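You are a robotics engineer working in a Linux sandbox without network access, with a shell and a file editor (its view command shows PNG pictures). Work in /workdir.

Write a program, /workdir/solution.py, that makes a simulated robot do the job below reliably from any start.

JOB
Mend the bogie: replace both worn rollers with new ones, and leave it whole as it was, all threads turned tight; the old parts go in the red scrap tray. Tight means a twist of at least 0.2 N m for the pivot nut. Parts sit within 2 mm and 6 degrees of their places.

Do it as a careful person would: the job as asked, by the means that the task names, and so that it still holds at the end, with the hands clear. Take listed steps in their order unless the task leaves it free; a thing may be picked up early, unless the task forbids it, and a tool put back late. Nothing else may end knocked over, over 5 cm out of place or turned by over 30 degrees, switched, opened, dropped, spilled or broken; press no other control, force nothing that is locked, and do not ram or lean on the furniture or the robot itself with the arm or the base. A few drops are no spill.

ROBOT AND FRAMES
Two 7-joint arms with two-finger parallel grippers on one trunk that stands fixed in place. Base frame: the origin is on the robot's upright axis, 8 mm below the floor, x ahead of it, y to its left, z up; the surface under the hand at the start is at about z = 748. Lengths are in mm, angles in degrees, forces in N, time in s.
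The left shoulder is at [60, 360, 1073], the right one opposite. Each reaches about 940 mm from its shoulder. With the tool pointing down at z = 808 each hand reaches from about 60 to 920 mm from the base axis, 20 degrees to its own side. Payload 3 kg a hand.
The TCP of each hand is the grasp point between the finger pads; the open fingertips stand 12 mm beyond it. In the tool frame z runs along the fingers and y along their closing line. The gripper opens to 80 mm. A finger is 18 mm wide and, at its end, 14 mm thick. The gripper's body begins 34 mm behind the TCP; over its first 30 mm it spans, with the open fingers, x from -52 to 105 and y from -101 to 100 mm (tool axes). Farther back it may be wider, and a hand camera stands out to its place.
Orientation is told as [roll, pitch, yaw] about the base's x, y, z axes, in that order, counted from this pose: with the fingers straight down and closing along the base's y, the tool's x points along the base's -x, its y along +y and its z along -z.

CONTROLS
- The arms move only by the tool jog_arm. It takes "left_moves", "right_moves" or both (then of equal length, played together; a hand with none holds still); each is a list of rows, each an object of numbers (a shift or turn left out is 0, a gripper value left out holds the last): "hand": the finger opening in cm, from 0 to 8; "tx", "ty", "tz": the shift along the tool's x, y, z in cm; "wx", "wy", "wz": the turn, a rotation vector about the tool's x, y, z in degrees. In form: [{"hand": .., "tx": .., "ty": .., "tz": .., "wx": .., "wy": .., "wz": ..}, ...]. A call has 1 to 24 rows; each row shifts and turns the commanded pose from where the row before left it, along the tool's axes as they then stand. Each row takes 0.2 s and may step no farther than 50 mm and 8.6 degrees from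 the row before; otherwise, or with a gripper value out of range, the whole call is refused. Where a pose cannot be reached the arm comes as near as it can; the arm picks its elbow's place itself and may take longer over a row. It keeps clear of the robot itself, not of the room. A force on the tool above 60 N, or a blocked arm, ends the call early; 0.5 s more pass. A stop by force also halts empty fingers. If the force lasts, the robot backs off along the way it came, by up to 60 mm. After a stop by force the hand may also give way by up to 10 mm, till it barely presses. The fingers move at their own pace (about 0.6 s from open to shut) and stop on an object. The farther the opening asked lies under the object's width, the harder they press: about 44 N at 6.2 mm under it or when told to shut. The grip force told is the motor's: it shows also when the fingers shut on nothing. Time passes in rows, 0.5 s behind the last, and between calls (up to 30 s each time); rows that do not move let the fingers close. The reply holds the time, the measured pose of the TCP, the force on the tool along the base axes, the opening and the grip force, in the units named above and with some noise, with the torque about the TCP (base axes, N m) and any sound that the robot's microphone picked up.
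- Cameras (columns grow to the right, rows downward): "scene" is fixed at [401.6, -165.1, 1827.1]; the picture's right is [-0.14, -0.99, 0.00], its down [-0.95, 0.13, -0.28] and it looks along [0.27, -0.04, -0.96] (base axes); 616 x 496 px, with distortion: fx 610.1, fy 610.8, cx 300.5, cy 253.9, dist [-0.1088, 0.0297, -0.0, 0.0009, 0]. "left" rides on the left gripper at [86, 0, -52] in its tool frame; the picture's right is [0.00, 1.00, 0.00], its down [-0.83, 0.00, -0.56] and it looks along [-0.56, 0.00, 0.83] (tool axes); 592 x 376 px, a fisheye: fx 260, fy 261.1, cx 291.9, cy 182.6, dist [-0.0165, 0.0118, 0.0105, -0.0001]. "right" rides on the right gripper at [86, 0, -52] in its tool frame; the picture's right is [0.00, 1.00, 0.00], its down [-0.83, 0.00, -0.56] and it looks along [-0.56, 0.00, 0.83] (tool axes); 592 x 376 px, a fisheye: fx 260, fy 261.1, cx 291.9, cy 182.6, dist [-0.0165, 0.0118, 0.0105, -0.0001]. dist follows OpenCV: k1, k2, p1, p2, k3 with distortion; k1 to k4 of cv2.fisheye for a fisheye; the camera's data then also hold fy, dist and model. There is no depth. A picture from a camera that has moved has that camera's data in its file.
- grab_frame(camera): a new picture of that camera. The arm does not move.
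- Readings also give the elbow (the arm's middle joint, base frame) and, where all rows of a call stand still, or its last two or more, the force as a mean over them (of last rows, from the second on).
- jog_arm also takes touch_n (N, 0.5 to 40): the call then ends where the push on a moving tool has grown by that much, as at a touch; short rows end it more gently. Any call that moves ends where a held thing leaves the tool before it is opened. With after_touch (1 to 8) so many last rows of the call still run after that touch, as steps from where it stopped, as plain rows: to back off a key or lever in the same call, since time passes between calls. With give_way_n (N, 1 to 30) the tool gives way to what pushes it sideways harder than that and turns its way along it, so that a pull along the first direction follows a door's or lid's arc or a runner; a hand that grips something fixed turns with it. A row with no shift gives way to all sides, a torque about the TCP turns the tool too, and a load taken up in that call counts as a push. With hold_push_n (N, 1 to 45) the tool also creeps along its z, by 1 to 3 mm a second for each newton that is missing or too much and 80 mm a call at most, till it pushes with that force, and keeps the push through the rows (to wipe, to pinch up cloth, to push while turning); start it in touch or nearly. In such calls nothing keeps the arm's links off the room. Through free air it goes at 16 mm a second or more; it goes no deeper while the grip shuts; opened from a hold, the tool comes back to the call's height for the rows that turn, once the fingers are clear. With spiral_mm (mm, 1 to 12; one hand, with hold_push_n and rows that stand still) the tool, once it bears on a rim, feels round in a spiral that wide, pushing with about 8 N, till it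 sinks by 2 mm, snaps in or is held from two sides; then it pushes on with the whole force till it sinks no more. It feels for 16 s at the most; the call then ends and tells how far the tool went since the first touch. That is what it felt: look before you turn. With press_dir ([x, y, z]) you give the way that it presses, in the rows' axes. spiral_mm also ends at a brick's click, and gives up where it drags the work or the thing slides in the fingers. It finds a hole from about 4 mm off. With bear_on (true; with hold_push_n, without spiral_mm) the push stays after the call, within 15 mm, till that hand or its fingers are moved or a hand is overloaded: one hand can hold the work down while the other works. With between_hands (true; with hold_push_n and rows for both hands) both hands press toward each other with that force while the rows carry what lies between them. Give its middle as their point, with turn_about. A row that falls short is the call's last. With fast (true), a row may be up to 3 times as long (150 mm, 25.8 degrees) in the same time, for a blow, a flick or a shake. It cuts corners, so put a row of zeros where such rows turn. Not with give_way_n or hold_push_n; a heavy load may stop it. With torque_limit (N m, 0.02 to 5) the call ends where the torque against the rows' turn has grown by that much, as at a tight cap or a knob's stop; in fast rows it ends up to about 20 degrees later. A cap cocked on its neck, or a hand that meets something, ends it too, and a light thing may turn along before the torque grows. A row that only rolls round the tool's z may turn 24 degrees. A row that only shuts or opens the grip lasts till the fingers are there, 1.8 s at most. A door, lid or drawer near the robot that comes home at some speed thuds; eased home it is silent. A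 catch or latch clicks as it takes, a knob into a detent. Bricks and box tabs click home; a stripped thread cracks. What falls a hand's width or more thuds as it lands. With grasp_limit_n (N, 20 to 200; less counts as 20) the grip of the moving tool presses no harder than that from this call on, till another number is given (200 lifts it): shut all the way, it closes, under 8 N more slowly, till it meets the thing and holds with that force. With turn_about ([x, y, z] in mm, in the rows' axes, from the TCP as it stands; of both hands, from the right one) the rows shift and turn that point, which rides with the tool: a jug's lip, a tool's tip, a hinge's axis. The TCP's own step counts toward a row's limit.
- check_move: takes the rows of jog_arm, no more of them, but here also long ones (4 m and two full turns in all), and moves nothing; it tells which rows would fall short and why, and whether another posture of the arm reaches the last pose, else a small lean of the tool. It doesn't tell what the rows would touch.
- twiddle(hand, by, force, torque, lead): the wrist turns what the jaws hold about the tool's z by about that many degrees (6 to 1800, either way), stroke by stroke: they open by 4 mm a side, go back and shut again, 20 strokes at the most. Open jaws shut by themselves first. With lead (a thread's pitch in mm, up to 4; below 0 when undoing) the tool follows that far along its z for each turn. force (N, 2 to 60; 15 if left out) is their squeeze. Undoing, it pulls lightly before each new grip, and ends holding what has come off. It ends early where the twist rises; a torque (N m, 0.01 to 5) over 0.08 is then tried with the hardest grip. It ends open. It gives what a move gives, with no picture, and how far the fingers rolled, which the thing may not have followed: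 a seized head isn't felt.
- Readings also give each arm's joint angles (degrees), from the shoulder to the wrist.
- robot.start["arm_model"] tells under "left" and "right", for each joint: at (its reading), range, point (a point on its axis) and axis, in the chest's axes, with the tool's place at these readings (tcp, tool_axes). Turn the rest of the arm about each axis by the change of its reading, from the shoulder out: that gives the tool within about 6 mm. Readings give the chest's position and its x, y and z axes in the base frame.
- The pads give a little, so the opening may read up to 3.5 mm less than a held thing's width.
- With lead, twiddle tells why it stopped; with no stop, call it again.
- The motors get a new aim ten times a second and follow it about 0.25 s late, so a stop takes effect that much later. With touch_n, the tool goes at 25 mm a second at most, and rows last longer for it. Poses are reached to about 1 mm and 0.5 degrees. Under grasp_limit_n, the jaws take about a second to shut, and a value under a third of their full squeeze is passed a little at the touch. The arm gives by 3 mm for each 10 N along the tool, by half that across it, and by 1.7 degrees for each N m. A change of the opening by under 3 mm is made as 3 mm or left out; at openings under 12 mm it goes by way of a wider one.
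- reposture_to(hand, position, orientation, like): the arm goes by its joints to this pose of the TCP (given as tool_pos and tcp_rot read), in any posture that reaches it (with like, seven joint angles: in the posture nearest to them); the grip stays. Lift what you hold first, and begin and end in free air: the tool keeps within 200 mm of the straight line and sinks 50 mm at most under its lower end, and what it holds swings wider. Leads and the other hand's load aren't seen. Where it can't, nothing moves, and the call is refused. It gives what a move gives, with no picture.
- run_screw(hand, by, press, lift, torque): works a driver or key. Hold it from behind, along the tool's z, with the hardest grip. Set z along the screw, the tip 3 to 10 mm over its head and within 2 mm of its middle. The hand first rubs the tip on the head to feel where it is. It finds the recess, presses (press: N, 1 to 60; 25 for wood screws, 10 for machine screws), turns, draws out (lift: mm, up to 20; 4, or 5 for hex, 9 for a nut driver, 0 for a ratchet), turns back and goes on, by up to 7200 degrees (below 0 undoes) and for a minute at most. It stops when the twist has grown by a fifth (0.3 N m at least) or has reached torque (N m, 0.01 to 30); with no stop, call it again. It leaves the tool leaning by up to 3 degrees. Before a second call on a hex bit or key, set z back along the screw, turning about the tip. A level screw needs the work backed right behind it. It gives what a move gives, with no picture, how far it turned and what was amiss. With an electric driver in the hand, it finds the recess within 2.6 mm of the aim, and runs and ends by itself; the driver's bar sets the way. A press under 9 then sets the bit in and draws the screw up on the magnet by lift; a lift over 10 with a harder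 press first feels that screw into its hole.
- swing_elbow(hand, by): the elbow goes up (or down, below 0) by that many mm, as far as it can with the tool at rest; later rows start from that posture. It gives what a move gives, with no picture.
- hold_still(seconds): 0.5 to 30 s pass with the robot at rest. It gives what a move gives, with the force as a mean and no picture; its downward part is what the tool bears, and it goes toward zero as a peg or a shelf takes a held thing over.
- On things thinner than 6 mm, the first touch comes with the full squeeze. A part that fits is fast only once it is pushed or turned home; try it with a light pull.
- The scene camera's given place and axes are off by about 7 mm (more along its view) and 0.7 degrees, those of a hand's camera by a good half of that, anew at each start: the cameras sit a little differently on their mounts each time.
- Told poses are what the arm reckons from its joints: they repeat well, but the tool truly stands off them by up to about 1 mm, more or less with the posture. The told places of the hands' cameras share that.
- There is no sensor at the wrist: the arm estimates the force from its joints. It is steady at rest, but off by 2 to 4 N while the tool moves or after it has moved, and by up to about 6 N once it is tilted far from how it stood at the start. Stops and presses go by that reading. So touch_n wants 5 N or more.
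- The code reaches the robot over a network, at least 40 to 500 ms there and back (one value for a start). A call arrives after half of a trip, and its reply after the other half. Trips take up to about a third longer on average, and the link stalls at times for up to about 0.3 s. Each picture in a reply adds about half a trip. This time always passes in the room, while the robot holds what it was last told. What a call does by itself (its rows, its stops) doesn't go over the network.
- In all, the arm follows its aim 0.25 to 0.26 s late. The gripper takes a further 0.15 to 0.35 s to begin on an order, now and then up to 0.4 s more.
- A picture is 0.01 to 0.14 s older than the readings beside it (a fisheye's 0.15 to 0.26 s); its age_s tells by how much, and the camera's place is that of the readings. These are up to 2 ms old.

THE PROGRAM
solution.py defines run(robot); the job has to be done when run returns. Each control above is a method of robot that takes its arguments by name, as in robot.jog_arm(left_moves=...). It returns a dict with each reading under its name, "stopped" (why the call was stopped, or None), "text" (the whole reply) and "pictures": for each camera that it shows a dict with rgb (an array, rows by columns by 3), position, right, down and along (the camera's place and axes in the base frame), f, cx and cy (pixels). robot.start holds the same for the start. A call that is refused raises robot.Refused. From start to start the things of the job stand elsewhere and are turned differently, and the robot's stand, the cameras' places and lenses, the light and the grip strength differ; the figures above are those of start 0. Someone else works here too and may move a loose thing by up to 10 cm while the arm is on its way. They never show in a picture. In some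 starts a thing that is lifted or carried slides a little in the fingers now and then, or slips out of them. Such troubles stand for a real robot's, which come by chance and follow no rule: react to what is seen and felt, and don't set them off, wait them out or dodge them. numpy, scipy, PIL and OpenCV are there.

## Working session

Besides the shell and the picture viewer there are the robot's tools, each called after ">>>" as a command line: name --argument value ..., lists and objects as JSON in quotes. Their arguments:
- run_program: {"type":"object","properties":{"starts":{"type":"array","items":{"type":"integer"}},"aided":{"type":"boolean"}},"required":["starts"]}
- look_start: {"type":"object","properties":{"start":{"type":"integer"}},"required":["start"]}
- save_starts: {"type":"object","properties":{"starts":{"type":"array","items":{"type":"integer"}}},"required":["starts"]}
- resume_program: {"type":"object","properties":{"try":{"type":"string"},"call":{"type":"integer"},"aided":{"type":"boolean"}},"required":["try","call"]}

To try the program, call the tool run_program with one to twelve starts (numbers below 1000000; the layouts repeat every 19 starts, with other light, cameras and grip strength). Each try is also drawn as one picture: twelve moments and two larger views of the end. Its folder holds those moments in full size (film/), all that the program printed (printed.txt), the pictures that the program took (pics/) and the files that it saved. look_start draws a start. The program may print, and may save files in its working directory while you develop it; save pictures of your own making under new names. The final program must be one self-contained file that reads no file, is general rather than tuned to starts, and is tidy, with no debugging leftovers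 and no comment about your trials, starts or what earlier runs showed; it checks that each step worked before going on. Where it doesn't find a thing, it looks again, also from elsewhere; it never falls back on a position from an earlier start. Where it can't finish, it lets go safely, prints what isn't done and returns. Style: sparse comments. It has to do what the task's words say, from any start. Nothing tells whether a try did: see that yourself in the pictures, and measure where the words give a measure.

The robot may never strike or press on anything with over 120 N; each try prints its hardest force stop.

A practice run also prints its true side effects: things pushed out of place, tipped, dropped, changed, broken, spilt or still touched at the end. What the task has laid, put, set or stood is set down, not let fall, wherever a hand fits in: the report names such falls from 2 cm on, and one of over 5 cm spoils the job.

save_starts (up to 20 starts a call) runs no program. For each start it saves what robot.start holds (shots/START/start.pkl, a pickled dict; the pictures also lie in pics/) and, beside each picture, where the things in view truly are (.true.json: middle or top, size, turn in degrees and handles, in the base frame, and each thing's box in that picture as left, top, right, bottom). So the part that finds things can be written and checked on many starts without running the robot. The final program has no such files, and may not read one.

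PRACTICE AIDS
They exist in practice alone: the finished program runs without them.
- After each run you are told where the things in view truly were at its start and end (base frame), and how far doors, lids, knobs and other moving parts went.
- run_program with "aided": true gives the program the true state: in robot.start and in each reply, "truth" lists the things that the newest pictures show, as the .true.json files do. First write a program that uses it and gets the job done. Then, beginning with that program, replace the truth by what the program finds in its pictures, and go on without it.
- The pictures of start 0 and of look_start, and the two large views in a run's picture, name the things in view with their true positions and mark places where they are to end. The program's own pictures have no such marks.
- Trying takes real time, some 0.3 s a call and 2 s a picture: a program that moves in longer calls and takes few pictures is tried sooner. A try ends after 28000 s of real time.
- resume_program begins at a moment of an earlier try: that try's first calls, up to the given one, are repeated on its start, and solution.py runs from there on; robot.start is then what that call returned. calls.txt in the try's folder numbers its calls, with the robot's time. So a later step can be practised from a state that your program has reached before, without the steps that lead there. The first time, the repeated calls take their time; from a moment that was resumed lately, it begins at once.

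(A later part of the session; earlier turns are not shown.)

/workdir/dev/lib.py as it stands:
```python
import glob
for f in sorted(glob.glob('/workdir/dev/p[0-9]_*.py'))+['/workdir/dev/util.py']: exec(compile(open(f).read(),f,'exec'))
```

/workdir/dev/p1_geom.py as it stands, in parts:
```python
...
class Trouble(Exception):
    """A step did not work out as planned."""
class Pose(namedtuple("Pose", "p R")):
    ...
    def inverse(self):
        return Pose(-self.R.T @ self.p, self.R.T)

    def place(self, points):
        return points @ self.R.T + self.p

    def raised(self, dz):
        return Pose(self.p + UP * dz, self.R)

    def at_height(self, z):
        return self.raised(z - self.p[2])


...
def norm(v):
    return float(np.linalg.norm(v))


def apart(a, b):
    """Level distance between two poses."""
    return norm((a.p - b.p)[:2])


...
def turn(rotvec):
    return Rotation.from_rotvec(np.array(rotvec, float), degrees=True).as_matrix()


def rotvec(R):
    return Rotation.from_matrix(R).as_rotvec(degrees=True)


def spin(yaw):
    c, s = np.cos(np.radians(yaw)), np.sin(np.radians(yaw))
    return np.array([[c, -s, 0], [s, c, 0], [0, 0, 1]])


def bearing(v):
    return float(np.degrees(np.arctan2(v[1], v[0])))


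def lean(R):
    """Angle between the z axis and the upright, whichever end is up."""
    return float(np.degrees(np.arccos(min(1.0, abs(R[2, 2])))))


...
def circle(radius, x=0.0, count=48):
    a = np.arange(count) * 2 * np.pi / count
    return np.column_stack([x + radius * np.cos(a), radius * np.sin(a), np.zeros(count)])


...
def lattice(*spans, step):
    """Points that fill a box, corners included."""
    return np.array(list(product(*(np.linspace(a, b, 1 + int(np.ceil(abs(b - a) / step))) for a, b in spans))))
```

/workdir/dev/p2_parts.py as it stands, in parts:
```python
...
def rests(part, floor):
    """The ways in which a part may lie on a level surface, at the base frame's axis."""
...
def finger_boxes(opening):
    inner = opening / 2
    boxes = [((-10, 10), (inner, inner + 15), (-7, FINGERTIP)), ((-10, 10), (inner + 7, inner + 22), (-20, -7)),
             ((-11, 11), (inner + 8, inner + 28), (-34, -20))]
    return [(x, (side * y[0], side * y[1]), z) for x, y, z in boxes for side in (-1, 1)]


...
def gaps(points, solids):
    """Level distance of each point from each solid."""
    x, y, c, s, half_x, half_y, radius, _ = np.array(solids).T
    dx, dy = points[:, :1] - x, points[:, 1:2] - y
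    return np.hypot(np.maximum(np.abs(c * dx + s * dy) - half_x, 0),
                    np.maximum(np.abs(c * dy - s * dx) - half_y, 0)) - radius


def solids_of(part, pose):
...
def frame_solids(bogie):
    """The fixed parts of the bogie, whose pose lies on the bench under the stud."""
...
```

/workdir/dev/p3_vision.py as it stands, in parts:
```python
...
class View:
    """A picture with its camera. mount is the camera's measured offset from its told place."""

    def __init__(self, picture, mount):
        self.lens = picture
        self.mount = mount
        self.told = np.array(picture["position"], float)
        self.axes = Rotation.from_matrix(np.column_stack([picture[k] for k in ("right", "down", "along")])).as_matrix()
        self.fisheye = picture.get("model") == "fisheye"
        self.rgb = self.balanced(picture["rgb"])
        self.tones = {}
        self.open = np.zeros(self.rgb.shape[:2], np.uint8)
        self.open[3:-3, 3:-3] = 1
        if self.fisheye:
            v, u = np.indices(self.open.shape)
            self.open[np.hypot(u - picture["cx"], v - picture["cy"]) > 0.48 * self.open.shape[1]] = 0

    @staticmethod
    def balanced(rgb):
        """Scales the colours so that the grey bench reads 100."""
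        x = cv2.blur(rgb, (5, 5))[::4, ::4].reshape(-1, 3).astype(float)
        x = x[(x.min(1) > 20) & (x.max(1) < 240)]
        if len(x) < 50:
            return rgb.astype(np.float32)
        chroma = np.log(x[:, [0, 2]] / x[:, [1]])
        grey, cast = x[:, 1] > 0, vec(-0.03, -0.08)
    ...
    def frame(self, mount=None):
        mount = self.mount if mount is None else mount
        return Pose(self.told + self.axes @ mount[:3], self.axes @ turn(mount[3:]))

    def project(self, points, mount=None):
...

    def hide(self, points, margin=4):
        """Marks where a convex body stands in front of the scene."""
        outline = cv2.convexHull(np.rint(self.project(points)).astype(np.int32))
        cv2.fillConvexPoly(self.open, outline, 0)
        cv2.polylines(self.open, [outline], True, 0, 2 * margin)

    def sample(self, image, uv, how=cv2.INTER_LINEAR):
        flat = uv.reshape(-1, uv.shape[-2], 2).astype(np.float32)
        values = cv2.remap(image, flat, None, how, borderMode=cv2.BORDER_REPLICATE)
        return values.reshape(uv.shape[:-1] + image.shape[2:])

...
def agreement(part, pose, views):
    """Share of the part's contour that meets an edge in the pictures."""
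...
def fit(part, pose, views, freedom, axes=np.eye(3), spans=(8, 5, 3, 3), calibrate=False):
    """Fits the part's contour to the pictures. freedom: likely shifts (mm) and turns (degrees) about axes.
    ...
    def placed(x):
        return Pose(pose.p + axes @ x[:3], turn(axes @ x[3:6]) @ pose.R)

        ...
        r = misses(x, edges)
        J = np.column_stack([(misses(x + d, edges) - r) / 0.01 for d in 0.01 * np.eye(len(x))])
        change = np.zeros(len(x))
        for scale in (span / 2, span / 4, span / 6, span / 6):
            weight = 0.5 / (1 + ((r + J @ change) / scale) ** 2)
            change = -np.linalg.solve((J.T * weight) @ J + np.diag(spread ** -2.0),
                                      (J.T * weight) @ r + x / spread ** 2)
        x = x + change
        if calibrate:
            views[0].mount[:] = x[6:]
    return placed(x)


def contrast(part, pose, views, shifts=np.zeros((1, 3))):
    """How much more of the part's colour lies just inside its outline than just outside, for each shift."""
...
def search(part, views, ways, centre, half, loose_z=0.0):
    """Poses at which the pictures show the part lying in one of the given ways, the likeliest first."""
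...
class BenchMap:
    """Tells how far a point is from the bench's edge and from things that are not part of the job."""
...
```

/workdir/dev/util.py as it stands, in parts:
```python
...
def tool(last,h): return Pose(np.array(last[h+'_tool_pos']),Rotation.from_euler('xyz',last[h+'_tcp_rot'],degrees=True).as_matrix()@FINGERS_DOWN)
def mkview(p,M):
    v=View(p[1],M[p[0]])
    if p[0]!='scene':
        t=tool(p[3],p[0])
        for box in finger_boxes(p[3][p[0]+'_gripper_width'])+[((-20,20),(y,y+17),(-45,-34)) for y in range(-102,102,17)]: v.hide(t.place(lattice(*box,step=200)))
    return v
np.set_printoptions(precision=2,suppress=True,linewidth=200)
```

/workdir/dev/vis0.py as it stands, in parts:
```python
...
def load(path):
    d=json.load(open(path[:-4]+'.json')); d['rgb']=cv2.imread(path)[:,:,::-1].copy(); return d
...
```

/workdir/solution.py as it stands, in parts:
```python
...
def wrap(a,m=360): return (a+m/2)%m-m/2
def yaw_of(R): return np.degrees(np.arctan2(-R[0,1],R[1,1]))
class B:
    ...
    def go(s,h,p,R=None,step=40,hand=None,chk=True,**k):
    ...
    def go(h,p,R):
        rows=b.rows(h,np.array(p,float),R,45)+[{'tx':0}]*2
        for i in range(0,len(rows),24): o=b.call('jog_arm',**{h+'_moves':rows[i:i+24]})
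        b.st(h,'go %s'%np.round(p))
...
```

```bash
cd /workdir; cat > dev/p4_arm.py <<'E'
STILL = {"tx": 0.0}
LONGEST_STRETCH = 706.0
ROLL_MIDDLE = -45.0
HAND_BAR = [((-20, 20), (y, y + 17), (-50, -33)) for y in range(-102, 102, 17)]
HAND_BODY = np.vstack([
    lattice((-16, 16), (-96, 96), (-33, -33), step=11), lattice((-22, 22), (-102, 102), (-50, -50), step=22),
    lattice((-54, -30), (-17, 17), (-44, -44), step=12), lattice((95, 95), (-15, 15), (-46, -46), step=10),
    lattice((35, 113), (-15, 15), (-64, -64), step=15), circle(55, count=12) + [0, 0, -105]])


def hand_points(opening):
    return np.vstack([HAND_BODY] + [lattice(*box, step=20) for box in finger_boxes(opening)])


class Arm:
    """One arm with its camera. load is the item in the jaws and held its pose in the tool frame."""

    def __init__(self, robot, hand, readings):
        self.robot, self.hand, self.readings = robot, hand, readings
        self.side = 1 if hand == "left" else -1
        self.shoulder = vec(60, 360 * self.side, 0) + readings["chest position"]
        self.home = Pose(vec(480, 400 * self.side, 1080), aim(0))
        self.mount = np.zeros(6)
        self.load = self.held = None

    def read(self, name):
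        return self.readings[f"{self.hand}_{name}"]

    @property
    def pose(self):
        turned = Rotation.from_euler("xyz", self.read("tcp_rot"), degrees=True).as_matrix()
        return Pose(vec(*self.read("tool_pos")), turned @ FINGERS_DOWN)

    @property
    def opening(self):
        return self.read("gripper_width")

    def azimuth(self, point):
        return bearing(point - self.shoulder)

    def wrist(self, tool):
        flange = tool.p - 207 * tool.R[:, 2]
        inward = self.shoulder - flange
        inward -= tool.R[:, 2] * (inward @ tool.R[:, 2])
        return flange + 88 * inward / norm(inward)

    def stretch(self, tool):
        return norm(self.wrist(tool) - self.shoulder)

    def roll(self, tool):
        """How far the last joint stands from the middle of its range."""
        return wrap(self.side * (yaw_of(tool.R) - self.azimuth(tool.p)) - ROLL_MIDDLE)

    def viewpoint(self, point, height, swing=0):
        """A tool pose that high above the point and aimed at it."""
        for tilt in range(10, 61, 10):
            R = aim(self.azimuth(point) + swing, tilt)
            tool = Pose(point + R[:, 2] * height / R[2, 2], R)
            if self.stretch(tool) < LONGEST_STRETCH - 20:
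                break
        return tool

    def call(self, control, **arguments):
        try:
            reply = getattr(self.robot, control)(**arguments)
        except self.robot.Refused as refusal:
            raise Trouble(f"{control} was refused: {refusal}") from refusal
        self.readings.update(reply)
        return reply["stopped"]

    def jog(self, rows, **options):
        """Plays the rows and tells why they stopped, if they did."""
        for k in range(0, len(rows), 24):
            stopped = self.call("jog_arm", **{f"{self.hand}_moves": rows[k:k + 24]}, **options)
            if self.load and self.opening < self.load.part.width - 12:
                raise Trouble(f"the {self.let_slip().part.name} slipped out")
            if stopped:
                return stopped
        return None

    def let_slip(self):
        item, self.load = self.load, None
        item.pose, item.lost = self.pose @ self.held, True
        return item

    def rows(self, goal, step):
        """A straight way to the goal; it goes round the side that keeps the last joint in range."""
        start = self.pose
        swing = wrap(yaw_of(goal.R) - yaw_of(start.R))
        slew = self.azimuth(goal.p) - self.azimuth(start.p)
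        roll = self.read("joint angles")[6] - ROLL_MIDDLE
        swing = min((swing + k for k in (0, -360, 360)), key=lambda s: abs(roll + self.side * (s - slew)))
        bend = rotvec(start.R.T @ spin(-swing) @ goal.R)
        count = int(np.ceil(max(1, norm(goal.p - start.p) / step, np.hypot(norm(bend), swing) / 6.5)))
        rows, R = [], start.R
        for share in np.arange(1, count + 1) / count:
            onward = spin(swing * share) @ start.R @ turn(bend * share)
            values = np.concatenate([R.T @ (goal.p - start.p) / count / 10, rotvec(R.T @ onward)])
            rows.append(dict(zip(("tx", "ty", "tz", "wx", "wy", "wz"), values.tolist())))
            R = onward
        return rows

    def is_at(self, goal, within):
        return norm(self.pose.p - goal.p) < within and norm(rotvec(self.pose.R.T @ goal.R)) < within

    def move(self, goal, step=40, opening=None, within=3.0):
        for _ in range(3):
            rows = self.rows(goal, min(step, 30) if self.load else step) + [STILL] * (1 + (within < 2))
            if opening is not None:
                rows[0]["hand"] = opening / 10
            stopped = self.jog(rows)
            if stopped:
                raise Trouble(f"the {self.hand} arm was stopped: {stopped}")
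            if self.is_at(goal, within):
                return
        if not self.is_at(goal, 3):
            raise Trouble(f"the {self.hand} arm falls short")

    def rise(self, z, step=40):
        if self.pose.p[2] < z - 3:
            self.move(self.pose.at_height(z), step, within=5)

    def creep(self, goal, touch=7):
        """Moves slowly to the goal; tells whether something was touched on the way."""
        return bool(self.jog(self.rows(goal, 4) + [STILL], touch_n=touch))

    def feel_in(self):
        """Presses down and circles till the held part sinks over its pin."""
        self.jog([STILL] * 4, hold_push_n=12, spiral_mm=5, press_dir=(self.pose.R.T @ -UP).tolist())

    def jaws(self, opening):
        self.jog([{"hand": opening / 10}])

    def look(self):
        picture = self.robot.grab_frame(camera=self.hand)["pictures"][self.hand]
        tool = self.pose
        screens = [tool.place(lattice(*box, step=200)) for box in HAND_BAR + finger_boxes(self.opening)]
        return View(picture, self.mount, screens)


E
python3 - <<'E'
s=open('/workdir/dev/p3_vision.py').read()
s=s.replace('''    """A picture with its camera. mount is the camera's measured offset from its told place."""

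    def __init__(self, picture, mount):
        self.lens = picture
        self.mount = mount
''','''    """A picture with its camera.

    mount is the camera's measured offset from its told place; screens are convex bodies that block the view.
    """

    def __init__(self, picture, mount, screens=()):
        self.lens, self.mount, self.screens = picture, mount, screens
''')
a=s.index("        self.open = np.zeros"); b=s.index("    @staticmethod")
s=s[:a]+'''        self.open = self.open_pixels()

    def open_pixels(self):
        v, u = np.indices(self.rgb.shape[:2])
        mask = ((u > 2) & (u < u.max() - 2) & (v > 2) & (v < v.max() - 2)).astype(np.uint8)
        if self.fisheye:
            mask[np.hypot(u - self.lens["cx"], v - self.lens["cy"]) > 0.48 * u.max()] = 0
        for points in self.screens:
            outline = cv2.convexHull(np.rint(self.project(points)).astype(np.int32))
            cv2.fillConvexPoly(mask, outline, 0)
            cv2.polylines(mask, [outline], True, 0, 8)
        return mask

'''+s[b:]
a=s.index("    def hide("); b=s.index("    def sample(")
s=s[:a]+s[b:]
s=s.replace('''        if calibrate:
            views[0].mount[:] = x[6:]
    return placed(x)''','''        if calibrate:
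            views[0].mount[:] = x[6:]
            for view in views:
                view.open = view.open_pixels()
    return placed(x)''')
open('/workdir/dev/p3_vision.py','w').write(s)
s=open('/workdir/dev/util.py').read()
a=s.index("def mkview"); b=s.index("np.set_print")
s=s[:a]+'''def mkview(p,M):
    if p[0]=='scene': return View(p[1],M[p[0]])
    t=tool(p[3],p[0])
    return View(p[1],M[p[0]],[t.place(lattice(*box,step=200)) for box in HAND_BAR+finger_boxes(p[3][p[0]+'_gripper_width'])])
'''+s[b:]
open('/workdir/dev/util.py','w').write(s)
E
cat > dev/p5_job.py <<'E'
CRUISE = 200.0
WORK_AREA = (720, 0), (330, 640)

# Where an item is to go. poses() lists the choices; entry is how far it slides over a pin; watch is looked at first.
Goal = namedtuple("Goal", "poses reached entry watch")


class Item:
    """A loose part. seats are its places on the bogie; lost means that pose is only where it was last known."""

    def __init__(self, part, pose, seats=(), seated=False):
        self.part, self.pose, self.seats, self.seated = part, pose, seats, seated
        self.lost = False


def variants(part, pose):
    """The poses that look the same as this one."""
    if part is PLATE:
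        return [pose]
    spins = range(0, 360, 60 if part is NUT else 15)
    return [Pose(pose.p, pose.R @ flip @ spin(a)) for flip in (np.eye(3), ON_SIDE @ ON_SIDE) for a in spins]


def grips(item):
    """Tool poses at which the jaws can close on the item."""
    part, (p, R) = item.part, item.pose
    upright = lean(R) < 45
    yaw = bearing(R[:, 0 if upright else 2])
    if part is PLATE:
        return [Pose(p + UP * (FINGERTIP + 1.2 - part.height / 2), aim(yaw + a)) for a in (0, 180)]
    if part is NUT and upright:
        return [Pose(p + UP * (FINGERTIP + 2 - part.height / 2), aim(yaw + a)) for a in range(0, 360, 60)]
    if upright:
        return [Pose(p + UP * 18, aim(a, tilt)) for a in range(-180, 180, 15) for tilt in (-55, 0, 10, 18, 25, 32, 38)]
    return [Pose(p + UP * 5, aim(yaw + a, tilt)) for a in (0, 180) for tilt in (-55, 0, 18, 35)]


def opening_for(part):
    return min(80, part.width + 25)


class Job:
    def __init__(self, robot):
        self.robot = robot
        readings = dict(robot.start)
        self.arms = [Arm(robot, hand, readings) for hand in ("left", "right")]
        self.bench = BENCH
        self.items = []
        self.failed_poses = []
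        self.main = self.bogie = self.map = None
        self.nut = self.plate = self.tray = None
        self.worn, self.new = [], []

    # Getting about

    @property
    def cruise(self):
        return self.bench + CRUISE

    def park(self, arm):
        if not arm.is_at(arm.home, 10):
            self.fly(arm, arm.home)

    def fly(self, arm, goal, opening=None):
        """Up, across above everything, and to the goal's side no lower than cruising height."""
        arm.rise(self.cruise)
        goal = goal.at_height(max(goal.p[2], self.cruise))
        try:
            arm.move(goal, opening=opening)
        except Trouble as trouble:
            if "falls short" not in str(trouble):
                raise
            self.failed_poses.append((arm, goal))
            raise

    def travel(self, arm, goal, opening=None, within=3.0):
        for other in self.arms:
            if other is not arm:
                self.park(other)
        if apart(arm.pose, goal) > 12 or norm(rotvec(arm.pose.R.T @ goal.R)) > 12:
            self.fly(arm, goal, opening)
        if not arm.is_at(goal, within / 2):
            arm.move(goal, opening=opening, within=within)

    def view_of(self, point, arm=None, swing=0, height=None):
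        arm = arm or min(self.arms, key=lambda a: norm(a.shoulder - point) + 100 * a.is_at(a.home, 10))
        self.travel(arm, arm.viewpoint(point, height or self.cruise + 10 - point[2], swing), 80)
        return arm.look()

    def overview(self, attempt):
        """Pictures of the whole bench from both hands; each attempt takes them from elsewhere."""
        x, y, yaw = ((560, 260, -15), (620, 170, 10), (540, 440, -35))[attempt % 3]
        views = []
        for arm in self.arms:
            self.travel(arm, Pose(vec(x, y * arm.side, 1110), aim(yaw * arm.side, 15)), 80)
            views.append(arm.look())
        return views

    # Finding things

    def survey(self):
        for attempt in range(3):
            views = self.overview(attempt)
            ways = [way for dz in (-15, -5, 5) for way in rests(PLATE, BENCH + PLATE_TOP - PLATE.height + dz)]
            for _, score, guess in search(PLATE, views, ways, *WORK_AREA, loose_z=10)[:2]:
                close = self.measure_bogie(guess) if score > 0.35 else None
                if close:
                    return self.take_stock(views + close)
        raise Trouble("the bogie cannot be found")

    def measure_bogie(self, plate):
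        """Places the bogie and both hand cameras from close pictures of the side plate and one touch."""
        self.main, helper = sorted(self.arms, key=lambda arm: norm(arm.shoulder - plate.p))
        aside = [self.view_of(plate.p, helper, swing * helper.side, height) for swing, height in ((0, 150), (-35, 100))]
        views = [self.view_of(plate.p, self.main, 0, 140)]
        plate = fit(PLATE, plate, views, [10, 10, 6, 0, 0, 5], spans=(20, 14, 8, 5, 3))
        if agreement(PLATE, plate, views) < 0.45:
            return None
        plate = Pose(plate.p, spin(wrap(bearing(plate.R[:, 0]) - 90, 180) + 90))
        facing = bearing(plate.R[:, 0]) - 90
        for swing, height in ((-130, 105), (-90, 70), (-35, 70), (30, 70)):
            self.main.move(Pose(plate.p + UP * height, aim(facing + swing * self.main.side)), within=1.9)
            views.append(self.main.look())
            plate = fit(PLATE, plate, views, [5, 5, 8, 0, 0, 5], spans=(20, 14, 8, 5, 3, 3), calibrate=True)
        if agreement(PLATE, plate, views) < 0.6:
            return None
        self.main.move(Pose(plate.p + UP * 40, aim(facing)), opening=46, within=1.9)
        if not self.main.creep(self.main.pose.raised(-40)):
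            raise Trouble("the side plate cannot be felt")
        top = self.main.pose.p[2] - FINGERTIP
        self.main.rise(top + 60)
        if abs(top - plate.p[2] - PLATE.height / 2) > 8:
            raise Trouble("the side plate is not where it is seen")
        plate = plate.at_height(top - PLATE.height / 2)
        plate = fit(PLATE, plate, views, [5, 5, 0, 0, 0, 5], spans=(10, 6, 4, 3, 3), calibrate=True)
        fit(PLATE, plate, aside, [0.3, 0.3, 0.3, 0, 0, 0], spans=(20, 14, 8, 5, 3, 3), calibrate=True)
        self.bench = top - PLATE_TOP
        self.bogie = plate.at_height(self.bench)
        return views + aside

    def take_stock(self, views):
        bogie = self.bogie
        plate_seat = bogie.raised(PLATE_TOP - PLATE.height / 2)
        nut_seat = bogie.raised(PLATE_TOP + THREAD_LENGTH + NUT.height / 2)
        pins = [bogie @ Pose(vec(side * PIN_OFFSET, 0, ROLLER_SEAT + NEW.height / 2), np.eye(3)) for side in (-1, 1)]
        self.plate = Item(PLATE, plate_seat, [plate_seat], seated=True)
        self.nut = Item(NUT, nut_seat, [nut_seat], seated=True)
        self.worn = [Item(WORN, pin, [pin], seated=True) for pin in pins]
        self.tray = Item(TRAY, bogie)
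        self.new = [Item(NEW, bogie, pins) for _ in pins]
        self.items = [self.plate, self.nut, *self.worn]
        for item in (self.tray, *self.new):
            if not self.recognise(item, views[:2], *WORK_AREA):
                self.comb_bench(item)
            self.items.append(item)
        self.map = BenchMap(views, self.bench, self.solids(), bogie.p)

    def solids(self, without=None):
        known = [item for item in self.items if item is not without and not item.lost
                 and all(arm.load is not item for arm in self.arms)]
        return frame_solids(self.bogie) + [s for item in known for s in solids_of(item.part, item.pose)]

    def in_tray(self, pose, margin=0):
        return bool(np.all(np.abs(self.tray.pose.inverse().place(pose.p)[:2]) < TRAY_HALF - margin))

    def is_free(self, item, pose):
        """Whether no like part is known to be there."""
        return all(other is item or other.lost or other.part is not item.part or apart(other.pose, pose) > 40
                   for other in self.items)

    def recognise(self, item, views, centre, half):
        """Seeks the item in a part of the bench, and on its seats."""
        part = item.part
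        for seat in item.seats:
            if self.is_free(item, seat) and self.sits_at(part, seat, views):
                item.pose, item.seated, item.lost = seat, True, False
                return True
        for agreed, score, pose in search(part, views, rests(part, self.bench), centre, half):
            if part is not TRAY and self.tray in self.items and self.in_tray(pose):
                pose = fit(part, pose.raised(TRAY_FLOOR), views, [10, 10, 0, 0, 0, 10])
                agreed = agreement(part, pose, views)
            clear = gaps(pose.p[None], frame_solids(self.bogie)).min() > 0
            if agreed > 0.45 and score > 0.35 and clear and self.is_free(item, pose):
                if pose.R[:, 0] @ item.pose.R[:, 0] < 0 and part is PLATE:
                    pose = Pose(pose.p, spin(180) @ pose.R)
                item.pose, item.seated, item.lost = pose, False, False
                return True
        return False

    def sits_at(self, part, seat, views):
        pose = fit(part, seat, views, [1, 1, 3, 0, 0, 20 if part is NUT else 3])
        return norm(pose.p - seat.p) < 3.5 and agreement(part, pose, views) > 0.5

    def comb_bench(self, item):
        for attempt in range(3):
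            if self.recognise(item, self.overview(attempt), *WORK_AREA):
                return
        raise Trouble(f"the {item.part.name} cannot be found")

    def find(self, item):
        """Looks for an item where it was last known, then round about, then all over the bench."""
        item.lost = True
        spot = item.pose.at_height(self.bench).p
        for shift, swing in (((0, 0), 0), ((-60, 110), -30), ((-60, -110), 30)):
            view = self.view_of(spot + vec(*shift, 0), swing=swing)
            if self.recognise(item, [view], spot[:2] + shift, (220, 220)):
                return
        self.comb_bench(item)

    def follow(self, item, view):
        """Updates the item's pose from a picture; tells whether it still lies about where it was."""
        before = item.pose
        pose = fit(item.part, before, [view], [6, 6, 0, 0, 0, 8], spans=(12, 8, 5, 3, 3))
        if agreement(item.part, pose, [view]) > 0.55 and contrast(item.part, pose, [view])[0] > 0.2:
            item.pose = pose
        elif not self.recognise(item, [view], before.p[:2], (150, 150)):
            item.lost = True
            raise Trouble(f"the {item.part.name} is no longer where it was")
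        return apart(before, item.pose) < 10 and norm(rotvec(before.R.T @ item.pose.R)) < 10

    # Choosing grips and places

    def effort(self, arm, tool, hand, solids):
        """How awkward a tool pose is; infinite if it is out of reach or the hand would hit something."""
        stretch = max(arm.stretch(tool), arm.stretch(tool.at_height(self.cruise)))
        if stretch > LONGEST_STRETCH or abs(arm.roll(tool)) > 145 or tool.R[2, 2] > -0.5:
            return np.inf
        points = np.vstack([tool.place(hand), arm.wrist(tool) + circle(50, count=8) - UP * 65])
        above = points[:, 2:] - np.array(solids)[:, -1]
        clearance = np.maximum(gaps(points, solids), 4 * above).min(0)
        if clearance.min() < 3 or points[:, 2].min() < self.bench + 0.5:
            return np.inf
        room = np.min(self.map.room(points) + 0.25 * (points[:, 2] - self.bench))
        failures = sum(a is arm and apart(pose, tool) < 30 and norm(rotvec(pose.R.T @ tool.R)) < 20
                       for a, pose in self.failed_poses)
        return (lean(tool.R) / 12 + max(0, stretch - 660) / 15 + ((arm.roll(tool) - 25) / 90) ** 2
                + np.sum(np.maximum(0, 22 - clearance) ** 2) / 60 + max(0, 20 - room) / 6 + 10 * failures)

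    def best_place(self, arm, item, held, poses):
        hand, solids, to_tool = hand_points(opening_for(item.part)), self.solids(item), held.inverse()
        return min(((self.effort(arm, pose @ to_tool, hand, solids), pose) for pose in poses),
                   key=lambda option: option[0], default=(np.inf, None))

    def best_grip(self, item, poses):
        """The arm and the grip that suit both the place where the item lies and one of the poses."""
        hand, solids = hand_points(opening_for(item.part)), self.solids(item)
        options = [(self.effort(arm, grip, hand, solids), arm, grip) for arm in self.arms for grip in grips(item)]
        least, best = np.inf, None
        for effort, arm, grip in sorted(options, key=lambda option: option[0]):
            if effort >= least:
                break
            effort += self.best_place(arm, item, grip.inverse() @ item.pose, poses)[0]
            if effort < least:
                least, best = effort, (arm, grip)
        return best

    def free_spots(self, item, count=3):
        """Bare places on the bench near the bogie that both arms can reach."""
        points = self.bogie.p + lattice((-300, 0), (-300, 300), (0, 0), step=20)
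        size = np.hypot(*item.part.hull[:, :2].T).max()
        room = np.minimum(gaps(points, self.solids(item)).min(1), self.map.room(points) - 30) - size
        reach = np.max([np.linalg.norm((points - arm.shoulder)[:, :2], axis=1) for arm in self.arms], 0)
        merit = (np.minimum(room, 70) - 0.15 * np.linalg.norm(points - self.bogie.p, axis=1)
                 - (0.3 if item.part.height > 20 else 0.05) * np.maximum(reach - 690, 0))
        spots = []
        for k in np.argsort(-merit):
            if room[k] > 5 and len(spots) < count and all(norm(points[k] - spot) > 50 for spot in spots):
                spots.append(points[k])
        return spots

    def on_bench(self, item, upright=True):
        def poses():
            ways = [Pose(UP * (item.part.height if upright else item.part.width) / 2, spin(yaw) @ R)
                    for yaw in range(0, 360, 30) for R in ([np.eye(3), ON_SIDE @ ON_SIDE] if upright else [ON_SIDE])]
            return [Pose(spot + way.p, way.R) for spot in self.free_spots(item) for way in ways]

        return Goal(poses, lambda: not item.seated, 0, None)

    def into_tray(self, item):
        def poses():
            z = TRAY_FLOOR + (WORN.height - TRAY.height) / 2
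            spots = [self.tray.pose @ Pose(vec(x, y, z), np.eye(3)) for x in (-52, 52) for y in (0, -25, 25)]
            others = [other.pose for other in self.items if other is not item and other is not self.tray]
            room = [min(apart(spot, other) for other in others) for spot in spots]
            spots = [spot for spot, r in zip(spots, room) if r >= min(90, max(room))][:6:2]
            return [pose for spot in spots for pose in variants(WORN, spot)]

        return Goal(poses, lambda: self.in_tray(item.pose, 25), 0, self.tray)

    def onto_bogie(self, item):
        def poses():
            return [pose for seat in item.seats if self.is_free(item, seat) for pose in variants(item.part, seat)]

        top = PLATE_TOP if item.part is NEW else STUD_TOP
        entry = self.bench + top - (item.seats[0].p[2] - item.part.height / 2)
        return Goal(poses, lambda: item.seated, entry, None)

    # Moving parts

    def transfer(self, item, goal):
        """Brings the item to the goal, by way of the bench if one grip does not suit both places."""
        goals = [goal, self.on_bench(item), self.on_bench(item, upright=False)]
        trouble = None
        for _ in range(10):
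            try:
                arm = next((arm for arm in self.arms if arm.load is item), None)
                if item.lost:
                    self.find(item)
                if goal.watch and goal.watch.lost and not arm:
                    self.find(goal.watch)
                if not arm and goal.reached():
                    return
                arm = arm or self.pick(item, goals)
                if arm:
                    self.put(arm, goals)
            except Trouble as caught:
                trouble = caught
                self.recover()
        raise Trouble(f"the {item.part.name} could not be brought to its place ({trouble})")

    def recover(self):
        for arm in self.arms:
            if not arm.load:
                arm.jaws(max(arm.opening, 50))
            arm.rise(self.cruise, 20)

    def pick(self, item, goals):
        """Takes the item and returns the arm, or None if it has been moved meanwhile."""
        if item is self.nut and item.seated:
            return self.unscrew()
        plan = next(filter(None, (self.best_grip(item, goal.poses()) for goal in goals)), None)
        if not plan:
            item.lost = not item.seated
            raise Trouble(f"no hand can get at the {item.part.name}")
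        arm, grip = plan
        part, held = item.part, grip.inverse() @ item.pose
        opening = opening_for(part)
        if not item.seated:
            back = (self.cruise - grip.p[2]) / grip.R[2, 2] * (lean(grip.R) < 40)
            self.travel(arm, Pose(grip.p + grip.R[:, 2] * back, grip.R).at_height(self.cruise), opening)
            if not self.follow(item, arm.look()):
                return None
        self.travel(arm, (item.pose @ held.inverse()).raised(55), opening, within=1.9)
        if not item.seated and not self.follow(item, arm.look()):
            return None
        grip = item.pose @ held.inverse()
        arm.move(grip.raised(42), within=1.5)
        if arm.creep(grip) and arm.pose.p[2] > grip.p[2] + 2.5:
            self.failed_poses.append((arm, grip))
            raise Trouble(f"the fingers touched something on the way to the {part.name}")
        if not item.seated and not self.follow(item, arm.look()):
            return None
        arm.jaws(0)
        if not -4 < arm.opening - part.width < 5:
            arm.jaws(opening)
            item.lost = True
            raise Trouble(f"the jaws did not close on the {part.name}")
        self.lift(arm, item)
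        return arm

    def lift(self, arm, item):
        held = arm.pose.inverse() @ item.pose
        arm.load, arm.held = item, Pose(held.p * [1, 0, 1], held.R)
        clear = self.bench + STUD_TOP + 15 - (item.pose.p[2] - item.part.height / 2) if item.seated else 20
        item.seated = False
        arm.rise(min(arm.pose.p[2] + clear, self.cruise), 10)
        arm.rise(self.cruise)

    def check_grip(self, arm):
        """Measures how the load sits in the jaws now; returns the picture."""
        part, tool, view = arm.load.part, arm.pose, arm.look()
        freedom = [4, 0.4, 4, 0.5, 6, 3 if part is PLATE else 0]
        starts = [tool @ Pose(vec(x, 0, z), turn([0, pitch, 0])) @ arm.held
                  for x, z, pitch in ((0, 0, 0), (0, 5, 0), (5, 0, 0), (-5, 0, 0), (0, 0, 10), (0, 0, -10))]
        fits = [fit(part, start, [view], freedom, tool.R, spans=(14, 10, 6, 4, 3)) for start in starts]
        scores = [agreement(part, pose, [view]) for pose in fits]
        scores[0] += 0.05
        if max(scores) > 0.5:
            arm.held = tool.inverse() @ fits[int(np.argmax(scores))]
        return view

    def put(self, arm, goals):
        item = arm.load
        for goal in goals:
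            effort, pose = self.best_place(arm, item, arm.held, [] if goal.watch and goal.watch.lost else goal.poses())
            if effort < np.inf:
                break
        else:
            raise Trouble(f"there is no place for the {item.part.name}")
        self.travel(arm, (pose @ arm.held.inverse()).at_height(self.cruise))
        view = self.check_grip(arm)
        if goal.watch:
            view.screens.append((arm.pose @ arm.held).place(item.part.hull))
            view.open = view.open_pixels()
            if not self.follow(goal.watch, view):
                return
        self.travel(arm, (pose @ arm.held.inverse()).raised(goal.entry + 15), within=1.9)
        self.check_grip(arm)
        tool = pose @ arm.held.inverse()
        arm.move(tool.raised(goal.entry + 7), within=1.0)
        touched = arm.creep(tool.raised(-8))
        if goal.entry and arm.pose.p[2] > tool.p[2] + 1.5:
            arm.feel_in()
        if not touched or abs(arm.pose.p[2] - tool.p[2]) > (3 if goal.entry else 6):
            self.failed_poses.append((arm, tool))
            raise Trouble(f"the {item.part.name} did not come to rest where it should")
        item.pose = pose if goal.entry else Pose((arm.pose @ arm.held).p, pose.R).at_height(pose.p[2])
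        item.seated, arm.load = bool(goal.entry), None
        arm.jaws(opening_for(item.part))
        arm.rise(arm.pose.p[2] + 25, 8)
        arm.rise(arm.pose.p[2] + 40)
        view = arm.look()
        if not item.seated:
            self.follow(item, view)
        elif item is not self.nut and not self.sits_at(item.part, pose, [view]):
            item.lost = True

    # The nut

    def see_nut(self):
        """Looks at the nut on the stud and returns its gap above the side plate."""
        arm, stud = self.main, self.bogie.raised(PLATE_TOP + NUT.height / 2)
        for swing in (-90, -30, -130):
            facing = bearing(stud.R[:, 0]) - 90
            self.travel(arm, Pose(stud.p + UP * 58, aim(facing + swing * arm.side)), 50, within=1.9)
            views = [arm.look()]
            fits = [fit(NUT, Pose(stud.p + UP * gap, spin(yaw)), views, [0.3, 0.3, 3, 0, 0, 10], spans=(4, 3, 3))
                    for gap in range(0, 16, 3) for yaw in range(0, 60, 12)]
            pose = max(fits, key=lambda pose: agreement(NUT, pose, views))
            pose = fit(NUT, pose, views, [0.3, 0.3, 3, 0, 0, 10], spans=(3, 3, 3, 3))
            if agreement(NUT, pose, views) > 0.62:
                self.nut.pose = stud.at_height(max(pose.p[2], stud.p[2]))._replace(R=pose.R)
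                return pose.p[2] - stud.p[2]
        self.nut.lost = True
        raise Trouble("the nut is not seen on the stud")

    def straddle_nut(self, above=1.0):
        """Sets the open jaws round the flats of the nut on the stud."""
        arm = self.main
        grip = min(grips(self.nut), key=lambda grip: abs(arm.roll(grip))).raised(above)
        arm.move(grip.raised(25), opening=44, within=1.5)
        arm.creep(grip)
        if not arm.is_at(grip, 3):
            raise Trouble("the fingers do not get round the nut")
        if apart(arm.pose, grip) > 0.6:
            arm.move(grip, within=0.8)

    def unscrew(self):
        arm = self.main
        for _ in range(8):
            self.see_nut()
            self.straddle_nut()
            stopped = arm.call("twiddle", hand=arm.hand, by=-1800, force=45, lead=-2)
            if stopped and "come off" in stopped:
                arm.jaws(0)
                if 21 < arm.opening < 30:
                    self.nut.pose = Pose(arm.pose.p - UP * 8.5, spin(yaw_of(arm.pose.R) + 30 * (arm.opening > 26.5)))
                    self.lift(arm, self.nut)
                    return arm
            arm.jaws(44)
            arm.rise(arm.pose.p[2] + 30)
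        raise Trouble("the nut does not come off")

    def nut_holds(self):
        """Turns the nut with the hardest grip; a tight one stays, and its corners spread the jaws."""
        arm = self.main
        self.straddle_nut(0)
        arm.jaws(0)
        on_flats = arm.opening
        arm.jog([{"wz": 2.0}] * 10 + [STILL] * 2)
        spread = arm.opening - on_flats
        arm.jaws(44)
        arm.rise(arm.pose.p[2] + 30)
        return spread > 1.2

    def tighten(self):
        arm = self.main
        for _ in range(10):
            try:
                self.transfer(self.nut, self.onto_bogie(self.nut))
                gap = self.see_nut()
                if gap < 1.5 and self.nut_holds():
                    return
                if gap < 1.5:
                    self.see_nut()
                self.straddle_nut(2.5 if gap < 7 else 1.0)
                arm.call("twiddle", hand=arm.hand, by=1800, force=25, lead=2, torque=0.4)
                arm.jaws(44)
                arm.rise(arm.pose.p[2] + 30)
            except Trouble:
                self.recover()
        raise Trouble("the nut does not get tight")

    # The job

    def steps(self):
        def each(items, goal):
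            for item in items():
                self.transfer(item, goal(item))

        return [
            ("find the bogie and the parts", self.survey),
            ("take off the nut and the side plate", lambda: each(lambda: (self.nut, self.plate), self.on_bench)),
            ("put the worn rollers in the tray", lambda: each(lambda: self.worn, self.into_tray)),
            ("fit the new rollers and the side plate", lambda: each(lambda: (*self.new, self.plate), self.onto_bogie)),
            ("fit the nut and turn it tight", self.tighten),
        ]

    def withdraw(self):
        for arm in self.arms:
            try:
                if arm.load:
                    self.put(arm, [self.on_bench(arm.load), self.on_bench(arm.load, upright=False)])
                self.park(arm)
            except Trouble as trouble:
                print(f"The {arm.hand} arm could not withdraw: {trouble}")


def run(robot):
    job = Job(robot)
    steps = job.steps()
    try:
        while steps:
            steps[0][1]()
            steps.pop(0)
        print("The bogie is mended.")
    except Trouble as trouble:
        print(f"Stopped because {trouble}. Not done: {'; '.join(name for name, _ in steps)}.")
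    job.withdraw()
E
cat > dev/trace.py <<'E'


# ---- development tracing (not part of the final program)
import pickle as _pk, traceback as _tb, time as _time
_LOG=[]; _TXT=open('trace.txt','w'); _S={'n':0,'truth':{},'t':0,'views':0}
def _say(*a):
    print(*a,file=_TXT); _TXT.flush()
def _f(v,d=1): return '['+' '.join('%.*f'%(d,x) for x in v)+']'
def _P(p): return '%s y%.1f l%.1f'%(_f(p.p),bearing(p.R[:,0]),lean(p.R))
class _Proxy:
    def __init__(s,r): s.r=r; s.start=r.start; s.Refused=r.Refused
    def __getattr__(s,name):
        def f(**k):
            o=getattr(s.r,name)(**k); _S['n']+=1
            _LOG.append((name,k,{a:b for a,b in o.items() if a not in('scene','left','right')}))
            if name=='grab_frame':
                _S['views']+=1; tr=o.get('truth') or []
                _S['truth']=tr
                _say('%d   pic#%d %s'%(_S['n'],_S['views']-1,k['camera']),'; '.join('%s %s y%.0f t%.0f'%(t['name'],_f(t['centre'],0),t['yaw'],t['tilt']) for t in tr if 'centre' in t and _S.get((t['name'],tuple(t['centre'])))is None))
                for t in tr:
                    if 'centre' in t: _S[(t['name'],tuple(t['centre']))]=1
            elif 'left_tool_pos' in o:
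                h=k.get('hand') or ('left' if 'left_moves' in k else 'right'); _S['t']=o['t']
                _say('%d   %s t%.0f %s %s %s w%.1f F%s q%s %s %s'%(_S['n'],name,o['t'],h[0],_f(o[h+'_tool_pos']),_f(o[h+'_tcp_rot']),o[h+'_gripper_width'],_f(o[h+'_force'],0),_f(o[h+'_joint angles'],0),
                     {a:b for a,b in k.items() if not a.endswith('moves') and a not in('hand','press_dir')} or '',('STOP '+o['stopped'][:150] if o['stopped'] else '')+(' rolled %s'%o['fingers rolled'] if 'fingers rolled' in o else '')))
            return o
        return f
def _err(part,pose):
    nm={'scrap tray':'red steel tray'}.get(part.name,part.name); c=[t for t in _S['truth'] if t['name']==nm and 'centre' in t]
    if not c: return ''
    t=min(c,key=lambda t:norm(pose.p-t['centre']))
    return 'ERR %s dy%.1f tilt%.0f'%(_f(pose.p-t['centre']),wrap(bearing(pose.R[:,0])-t['yaw'],60 if part is NUT else 180) if part.name in('pivot nut','side plate','scrap tray') else 0,t['tilt'])
def _wrap(cls,name,after=None):
    g=getattr(cls,name)
    def f(self,*a,**k):
        if after is None: _say('>>',name,' '.join(x.part.name for x in a if isinstance(x,Item)))
        try: r=g(self,*a,**k)
        except Trouble as e:
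            if not getattr(e,'told',0): e.told=1; _say('!! TROUBLE in',name,':',e); print('t%.0f TROUBLE'%_S['t'],name,str(e)[:150])
            raise
        if after: _say('--',name,after(self,r,*a,**k))
        return r
    setattr(cls,name,f)
_ag=agreement
_LAST={}
_look=Arm.look
def _l(self):
    v=_look(self); _LAST['v']=v; return v
Arm.look=_l
for _n in ('survey','transfer','pick','put','find','comb_bench','unscrew','tighten','recover','withdraw'): _wrap(Job,_n)
def _q(part,pose,views): return '%s ag%.2f co%.2f %s'%(_P(pose),_ag(part,pose,views),contrast(part,pose,views)[0],_err(part,pose))
_wrap(Job,'follow',lambda s,r,i,v:'%s %s %s'%(i.part.name,r,_q(i.part,i.pose,[v])))
_wrap(Job,'recognise',lambda s,r,i,v,*a:'%s %s seated=%s %s'%(i.part.name,r,i.seated,_q(i.part,i.pose,v)))
_wrap(Job,'sits_at',lambda s,r,p,seat,v:'%s %s %s'%(p.name,r,_q(p,fit(p,seat,v,[1,1,3,0,0,3]),v)))
_wrap(Job,'check_grip',lambda s,r,a:'held %s %s | %s'%(_f(a.held.p),_f(rotvec(a.held.R)),_q(a.load.part,a.pose@a.held,[r])))
_wrap(Job,'see_nut',lambda s,r:'gap %.1f %s'%(r,_q(NUT,s.nut.pose,[_LAST['v']])))
_wrap(Job,'nut_holds',lambda s,r:str(r))
_wrap(Job,'measure_bogie',lambda s,r,p:'%s mounts %s %s'%(r and _q(PLATE,s.bogie.raised(104),r[:5]),_f(s.arms[0].mount,2),_f(s.arms[1].mount,2))+(' helper ag %.2f'%_ag(PLATE,s.bogie.raised(104),r[5:]) if r else ''))
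_wrap(Job,'best_grip',lambda s,r,i,p:r and '%s %s yaw %.0f tilt %.0f'%(r[0].hand,_f(r[1].p),yaw_of(r[1].R),lean(r[1].R)))
_run=run; _init=Job.__init__
def _i(self,r): _init(self,r); _S['job']=self
Job.__init__=_i
def run(robot):
    try: _run(_Proxy(robot))
    except Exception: _say(_tb.format_exc()); raise
    finally:
        j=_S['job']; _pk.dump(_LOG,open('log.pkl','wb'))
        _pk.dump(dict(mounts={a.hand:a.mount for a in j.arms},bogie=j.bogie and tuple(j.bogie)),open('state.pkl','wb'))
E
cat > dev/build.sh <<'E'
cd /workdir; cat dev/p[0-9]_*.py > solution.py; [ "$1" = final ] || cat dev/trace.py >> solution.py; python3 -m py_compile solution.py && wc -l solution.py
E
sh dev/build.sh; python3 -m pyflakes solution.py 2>&1 | head
```

```text
1187 solution.py
python3.13: No module named pyflakes
```

```bash
cd /workdir; cat > dev/plan_test.py <<'E'
from lib import *
class R: pass
class Wall:
    def __init__(s,b,x): s.b=b; s.x=x
    def room(s,p): return np.minimum(s.x-p[...,0],p[...,0]-(s.b[0]-290))
for k in range(19):
    st=pickle.load(open(f'shots/{k}/start.pkl','rb')); al={}
    for f in glob.glob(f'shots/{k}/pics/*.true.json'):
        for t in json.load(open(f))['things']:
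            if 'centre' in t: al[(t['name'],tuple(t['centre']))]=t
    g=lambda n:[Pose(np.array(t['centre']),spin(t['yaw'])) for t in al.values() if t['name']==n]
    r=R(); r.start=st; j=Job(r); pl=g('side plate')[0]; pl=Pose(pl.p,spin(wrap(bearing(pl.R[:,0])-90,180)+90)); j.bench=pl.p[2]-104; j.bogie=pl.at_height(j.bench)
    q=g('red steel tray')+g('new roller')
    def rec(item,*a): item.pose=q.pop(0); return True
    j.recognise=rec; BenchMap=lambda *a:Wall(pl.p,max(pl.p[0]+130,max(p.p[0] for p in g('new roller'))+50))
    import lib; lib.BenchMap=BenchMap
    j.take_stock([]); out=[]; t0=time.time()
    j.nut.seated=False; j.nut.pose=Pose(j.free_spots(j.nut)[0]+UP*7.5,np.eye(3)); out.append('nut@%s'%(j.nut.pose.p-pl.p)[:2].round())
    for item,mk in [(j.plate,j.on_bench)]+[(w,j.into_tray) for w in j.worn]+[(w,j.onto_bogie) for w in j.new+[j.plate,j.nut]]:
        goal=mk(item)
        for n in range(3):
            for gi,gl in enumerate([goal,j.on_bench(item)]):
                b=j.best_grip(item,gl.poses())
                if b: break
            if not b: out.append('FAIL '+item.part.name); break
            arm,grip=b; held=grip.inverse()@item.pose; e0=j.effort(arm,grip,hand_points(opening_for(item.part)),j.solids(item)); e,p=j.best_place(arm,item,held,gl.poses())
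            out.append('%s:%s%s t%.0f y%.0f>%.0f (%.0f,%.0f)'%(item.part.name[:4],arm.hand[0],'*' if gi else '',lean(grip.R),wrap(yaw_of(grip.R)),wrap(yaw_of((p@held.inverse()).R)),e0,e))
            item.pose=p; item.seated=bool(gl.entry)
            if gi==0: break
    print(k,' | '.join(out),'%.1fs'%(time.time()-t0))
E
python3 dev/plan_test.py
```

```text
0 nut@[-160.   20.] | side:r t0 y83>60 (0,0) | worn:r t0 y-75>0 (1,1) | worn:r t0 y60>30 (0,1) | new :r t0 y15>67 (0,0) | new :r t10 y15>59 (4,1) | side:r t0 y60>83 (0,0) | pivo:r t0 y60>23 (0,0) 0.4sTraceback (most recent call last):
  File "/workdir/dev/plan_test.py", line 17, in <module>
    j.take_stock([]); out=[]; t0=time.time()
    ~~~~~~~~~~~~^^^^
  File "/workdir/dev/p5_job.py", line 153, in take_stock
    if not self.recognise(item, views[:2], *WORK_AREA):
           ~~~~~~~~~~~~~~^^^^^^^^^^^^^^^^^^^^^^^^^^^^^
  File "/workdir/dev/plan_test.py", line 14, in rec
    def rec(item,*a): item.pose=q.pop(0); return True
                                ~~~~~^^^
IndexError: pop from empty list
```

```bash
cd /workdir; python3 - <<'E'
s=open('dev/plan_test.py').read()
s=s.replace("q=g('red steel tray')+g('new roller')","q=(g('red steel tray') or [j.bogie@Pose(vec(-220,0,18),np.eye(3))])+(g('new roller')+[j.bogie@Pose(vec(300,30,30),np.eye(3))])[:2]")
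open('dev/plan_test.py','w').write(s)
E
python3 dev/plan_test.py
```

```text
0 nut@[-160.   20.] | side:r t0 y83>60 (0,0) | worn:r t0 y-75>0 (1,1) | worn:r t0 y60>30 (0,1) | new :r t0 y15>67 (0,0) | new :r t10 y15>59 (4,1) | side:r t0 y60>83 (0,0) | pivo:r t0 y60>23 (0,0) 0.4s
1 nut@[-140.  -60.] | side:l t0 y-85>-60 (0,0) | worn:r t10 y60>75 (3,2) | worn:l t25 y-60>-60 (2,4) | new :l t0 y-30>-66 (0,2) | new :l t10 y-30>-49 (1,1) | side:l t0 y-60>-85 (0,0) | pivo:l t0 y-60>-25 (0,0) 0.8s
2 nut@[-140.   40.] | side:r t0 y84>60 (3,0) | worn:r t10 y60>-60 (1,2) | worn:r t10 y75>60 (4,1) | new :l t10 y-45>-60 (1,3) | new :l* t10 y-15>-64 (1,1) | new :r t10 y90>54 (1,1) | side:r t0 y60>84 (0,3) | pivo:r t0 y60>24 (0,3) 1.2s
3 nut@[-140.  -80.] | side:l t0 y-84>-60 (2,0) | worn:r t25 y60>60 (3,3) | worn:l* t10 y-60>-66 (1,1) | worn:r t0 y45>36 (0,3) | new :l t10 y-60>-54 (1,1) | new :l t10 y-15>-70 (1,3) | side:l t0 y-60>-84 (0,2) | pivo:l t0 y0>-24 (0,2) 1.3s
4 nut@[-140.   60.] | side:r t0 y84>60 (0,0) | worn:r t10 y60>60 (1,1) | worn:r t0 y75>30 (0,1) | new :r t0 y60>64 (0,0) | new :l* t10 y-15>-43 (1,1) | new :r t10 y60>54 (1,1) | side:r t0 y60>84 (0,0) | pivo:r t0 y60>24 (0,0) 0.7s
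5 nut@[-160.    0.] | side:r t0 y87>30 (2,0) | worn:r t10 y60>60 (1,1) | worn:r t10 y75>-60 (4,2) | new :l t10 y-15>-64 (2,2) | new :l t55 y-90>-143 (5,14) | side:r t0 y30>87 (0,2) | pivo:r t0 y60>27 (0,2) 0.7s
6 nut@[-140.  -60.] | side:l t0 y-86>-60 (1,0) | worn:r t10 y60>60 (1,1) | worn:l* t0 y75>-49 (2,0) | worn:r t0 y45>34 (0,1) | new :l t0 y-30>75 (0,2) | new :l t0 y-30>-76 (0,2) | side:l t0 y-60>-86 (0,1) | pivo:l t0 y-60>-26 (0,1) 0.9s
7 nut@[-160.    0.] | side:l t0 y-87>-30 (1,0) | worn:r t10 y60>60 (3,1) | worn:l* t0 y75>-48 (2,0) | worn:r t0 y60>33 (0,1) | new :l t10 y-15>-55 (2,1) | new :l t0 y-15>-72 (0,3) | side:l t0 y-30>-87 (0,1) | pivo:l t0 y-60>-27 (0,1) 1.0s
8 nut@[-160.  -40.] | side:r t0 y87>60 (1,2) | worn:r t10 y60>60 (1,1) | worn:r t0 y75>30 (2,1) | new :l t25 y-30>-64 (2,4) | new :r t0 y45>-65 (0,2) | side:r t0 y60>87 (2,1) | pivo:r t0 y60>27 (0,1) 0.6s
9 nut@[-160.  -20.] | FAIL side plate | worn:r t10 y90>60 (1,1) | worn:r t0 y90>30 (3,1) | new :l t25 y-15>-76 (3,6) | new :r t10 y30>92 (1,1) | side:r t0 y90>90 (1,1) | pivo:r t0 y60>30 (0,1) 0.5s
10 nut@[-140.  120.] | side:r t0 y84>30 (3,1) | worn:r t10 y60>-60 (1,2) | worn:r t10 y75>60 (4,1) | new :r t10 y45>50 (1,1) | new :l t25 y-45>-67 (2,5) | side:r t0 y30>84 (1,3) | pivo:r t0 y60>24 (0,3) 0.8s
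11 nut@[-160.    0.] | side:r t0 y86>30 (0,0) | worn:r t10 y60>60 (1,1) | worn:r t0 y75>30 (1,1) | new :r t0 y30>77 (0,1) | new :l* t0 y-45>-50 (0,0) | new :r t0 y60>-79 (0,2) | side:r t0 y30>86 (0,0) | pivo:r t0 y60>26 (0,0) 1.0s
12 nut@[-160.    0.] | side:r t0 y93>60 (2,0) | worn:r t10 y60>60 (1,1) | worn:r t10 y75>75 (3,2) | new :l t10 y-45>-61 (1,2) | new :l* t0 y-15>-39 (0,0) | new :r t25 y60>63 (4,2) | side:r t0 y60>93 (0,2) | pivo:r t0 y60>33 (0,2) 1.0s
13 nut@[-140.   40.] | side:r t0 y83>60 (0,0) | worn:r t10 y60>60 (1,1) | worn:r t0 y75>30 (2,1) | new :r t38 y0>55 (15,4) | new :l t25 y-30>-59 (2,4) | side:r t0 y60>83 (0,0) | pivo:r t0 y60>23 (0,1) 0.6s
14 nut@[-160.  -40.] | side:r t0 y86>60 (0,3) | worn:r t0 y-75>15 (2,1) | worn:r t0 y75>30 (2,1) | new :l t25 y-30>-68 (4,3) | new :r t0 y45>-79 (0,2) | side:r t0 y60>86 (3,0) | pivo:r t0 y60>26 (0,0) 0.6s
15 nut@[-160.   20.] | side:r t0 y89>30 (2,0) | worn:r t10 y60>60 (1,1) | worn:r t0 y75>30 (3,1) | new :l t25 y-45>-54 (2,3) | new :r t10 y45>54 (3,1) | side:r t0 y30>89 (0,2) | pivo:r t0 y60>29 (0,2) 0.7s
16 nut@[-140.   60.] | side:r t0 y85>60 (1,0) | worn:r t0 y-75>15 (1,1) | worn:r t0 y75>30 (2,1) | new :l t25 y-30>-51 (2,7) | new :r t25 y30>63 (5,2) | side:r t0 y60>85 (0,1) | pivo:r t0 y60>25 (0,1) 0.6s
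17 nut@[-160.    0.] | side:r t0 y89>60 (2,0) | worn:r t10 y60>60 (1,1) | worn:r t0 y75>30 (3,1) | new :l t25 y-15>-71 (5,2) | new :l t10 y-30>-75 (1,4) | side:r t0 y60>89 (0,2) | pivo:r t0 y60>29 (0,2) 0.7s
18 nut@[-140.   60.] | side:r t0 y85>30 (0,0) | worn:r t0 y-75>15 (1,1) | worn:r t0 y75>30 (0,1) | new :r t10 y45>55 (1,1) | new :r t38 y30>-62 (6,5) | side:r t0 y30>85 (0,0) | pivo:r t0 y60>25 (0,0) 0.4s
```

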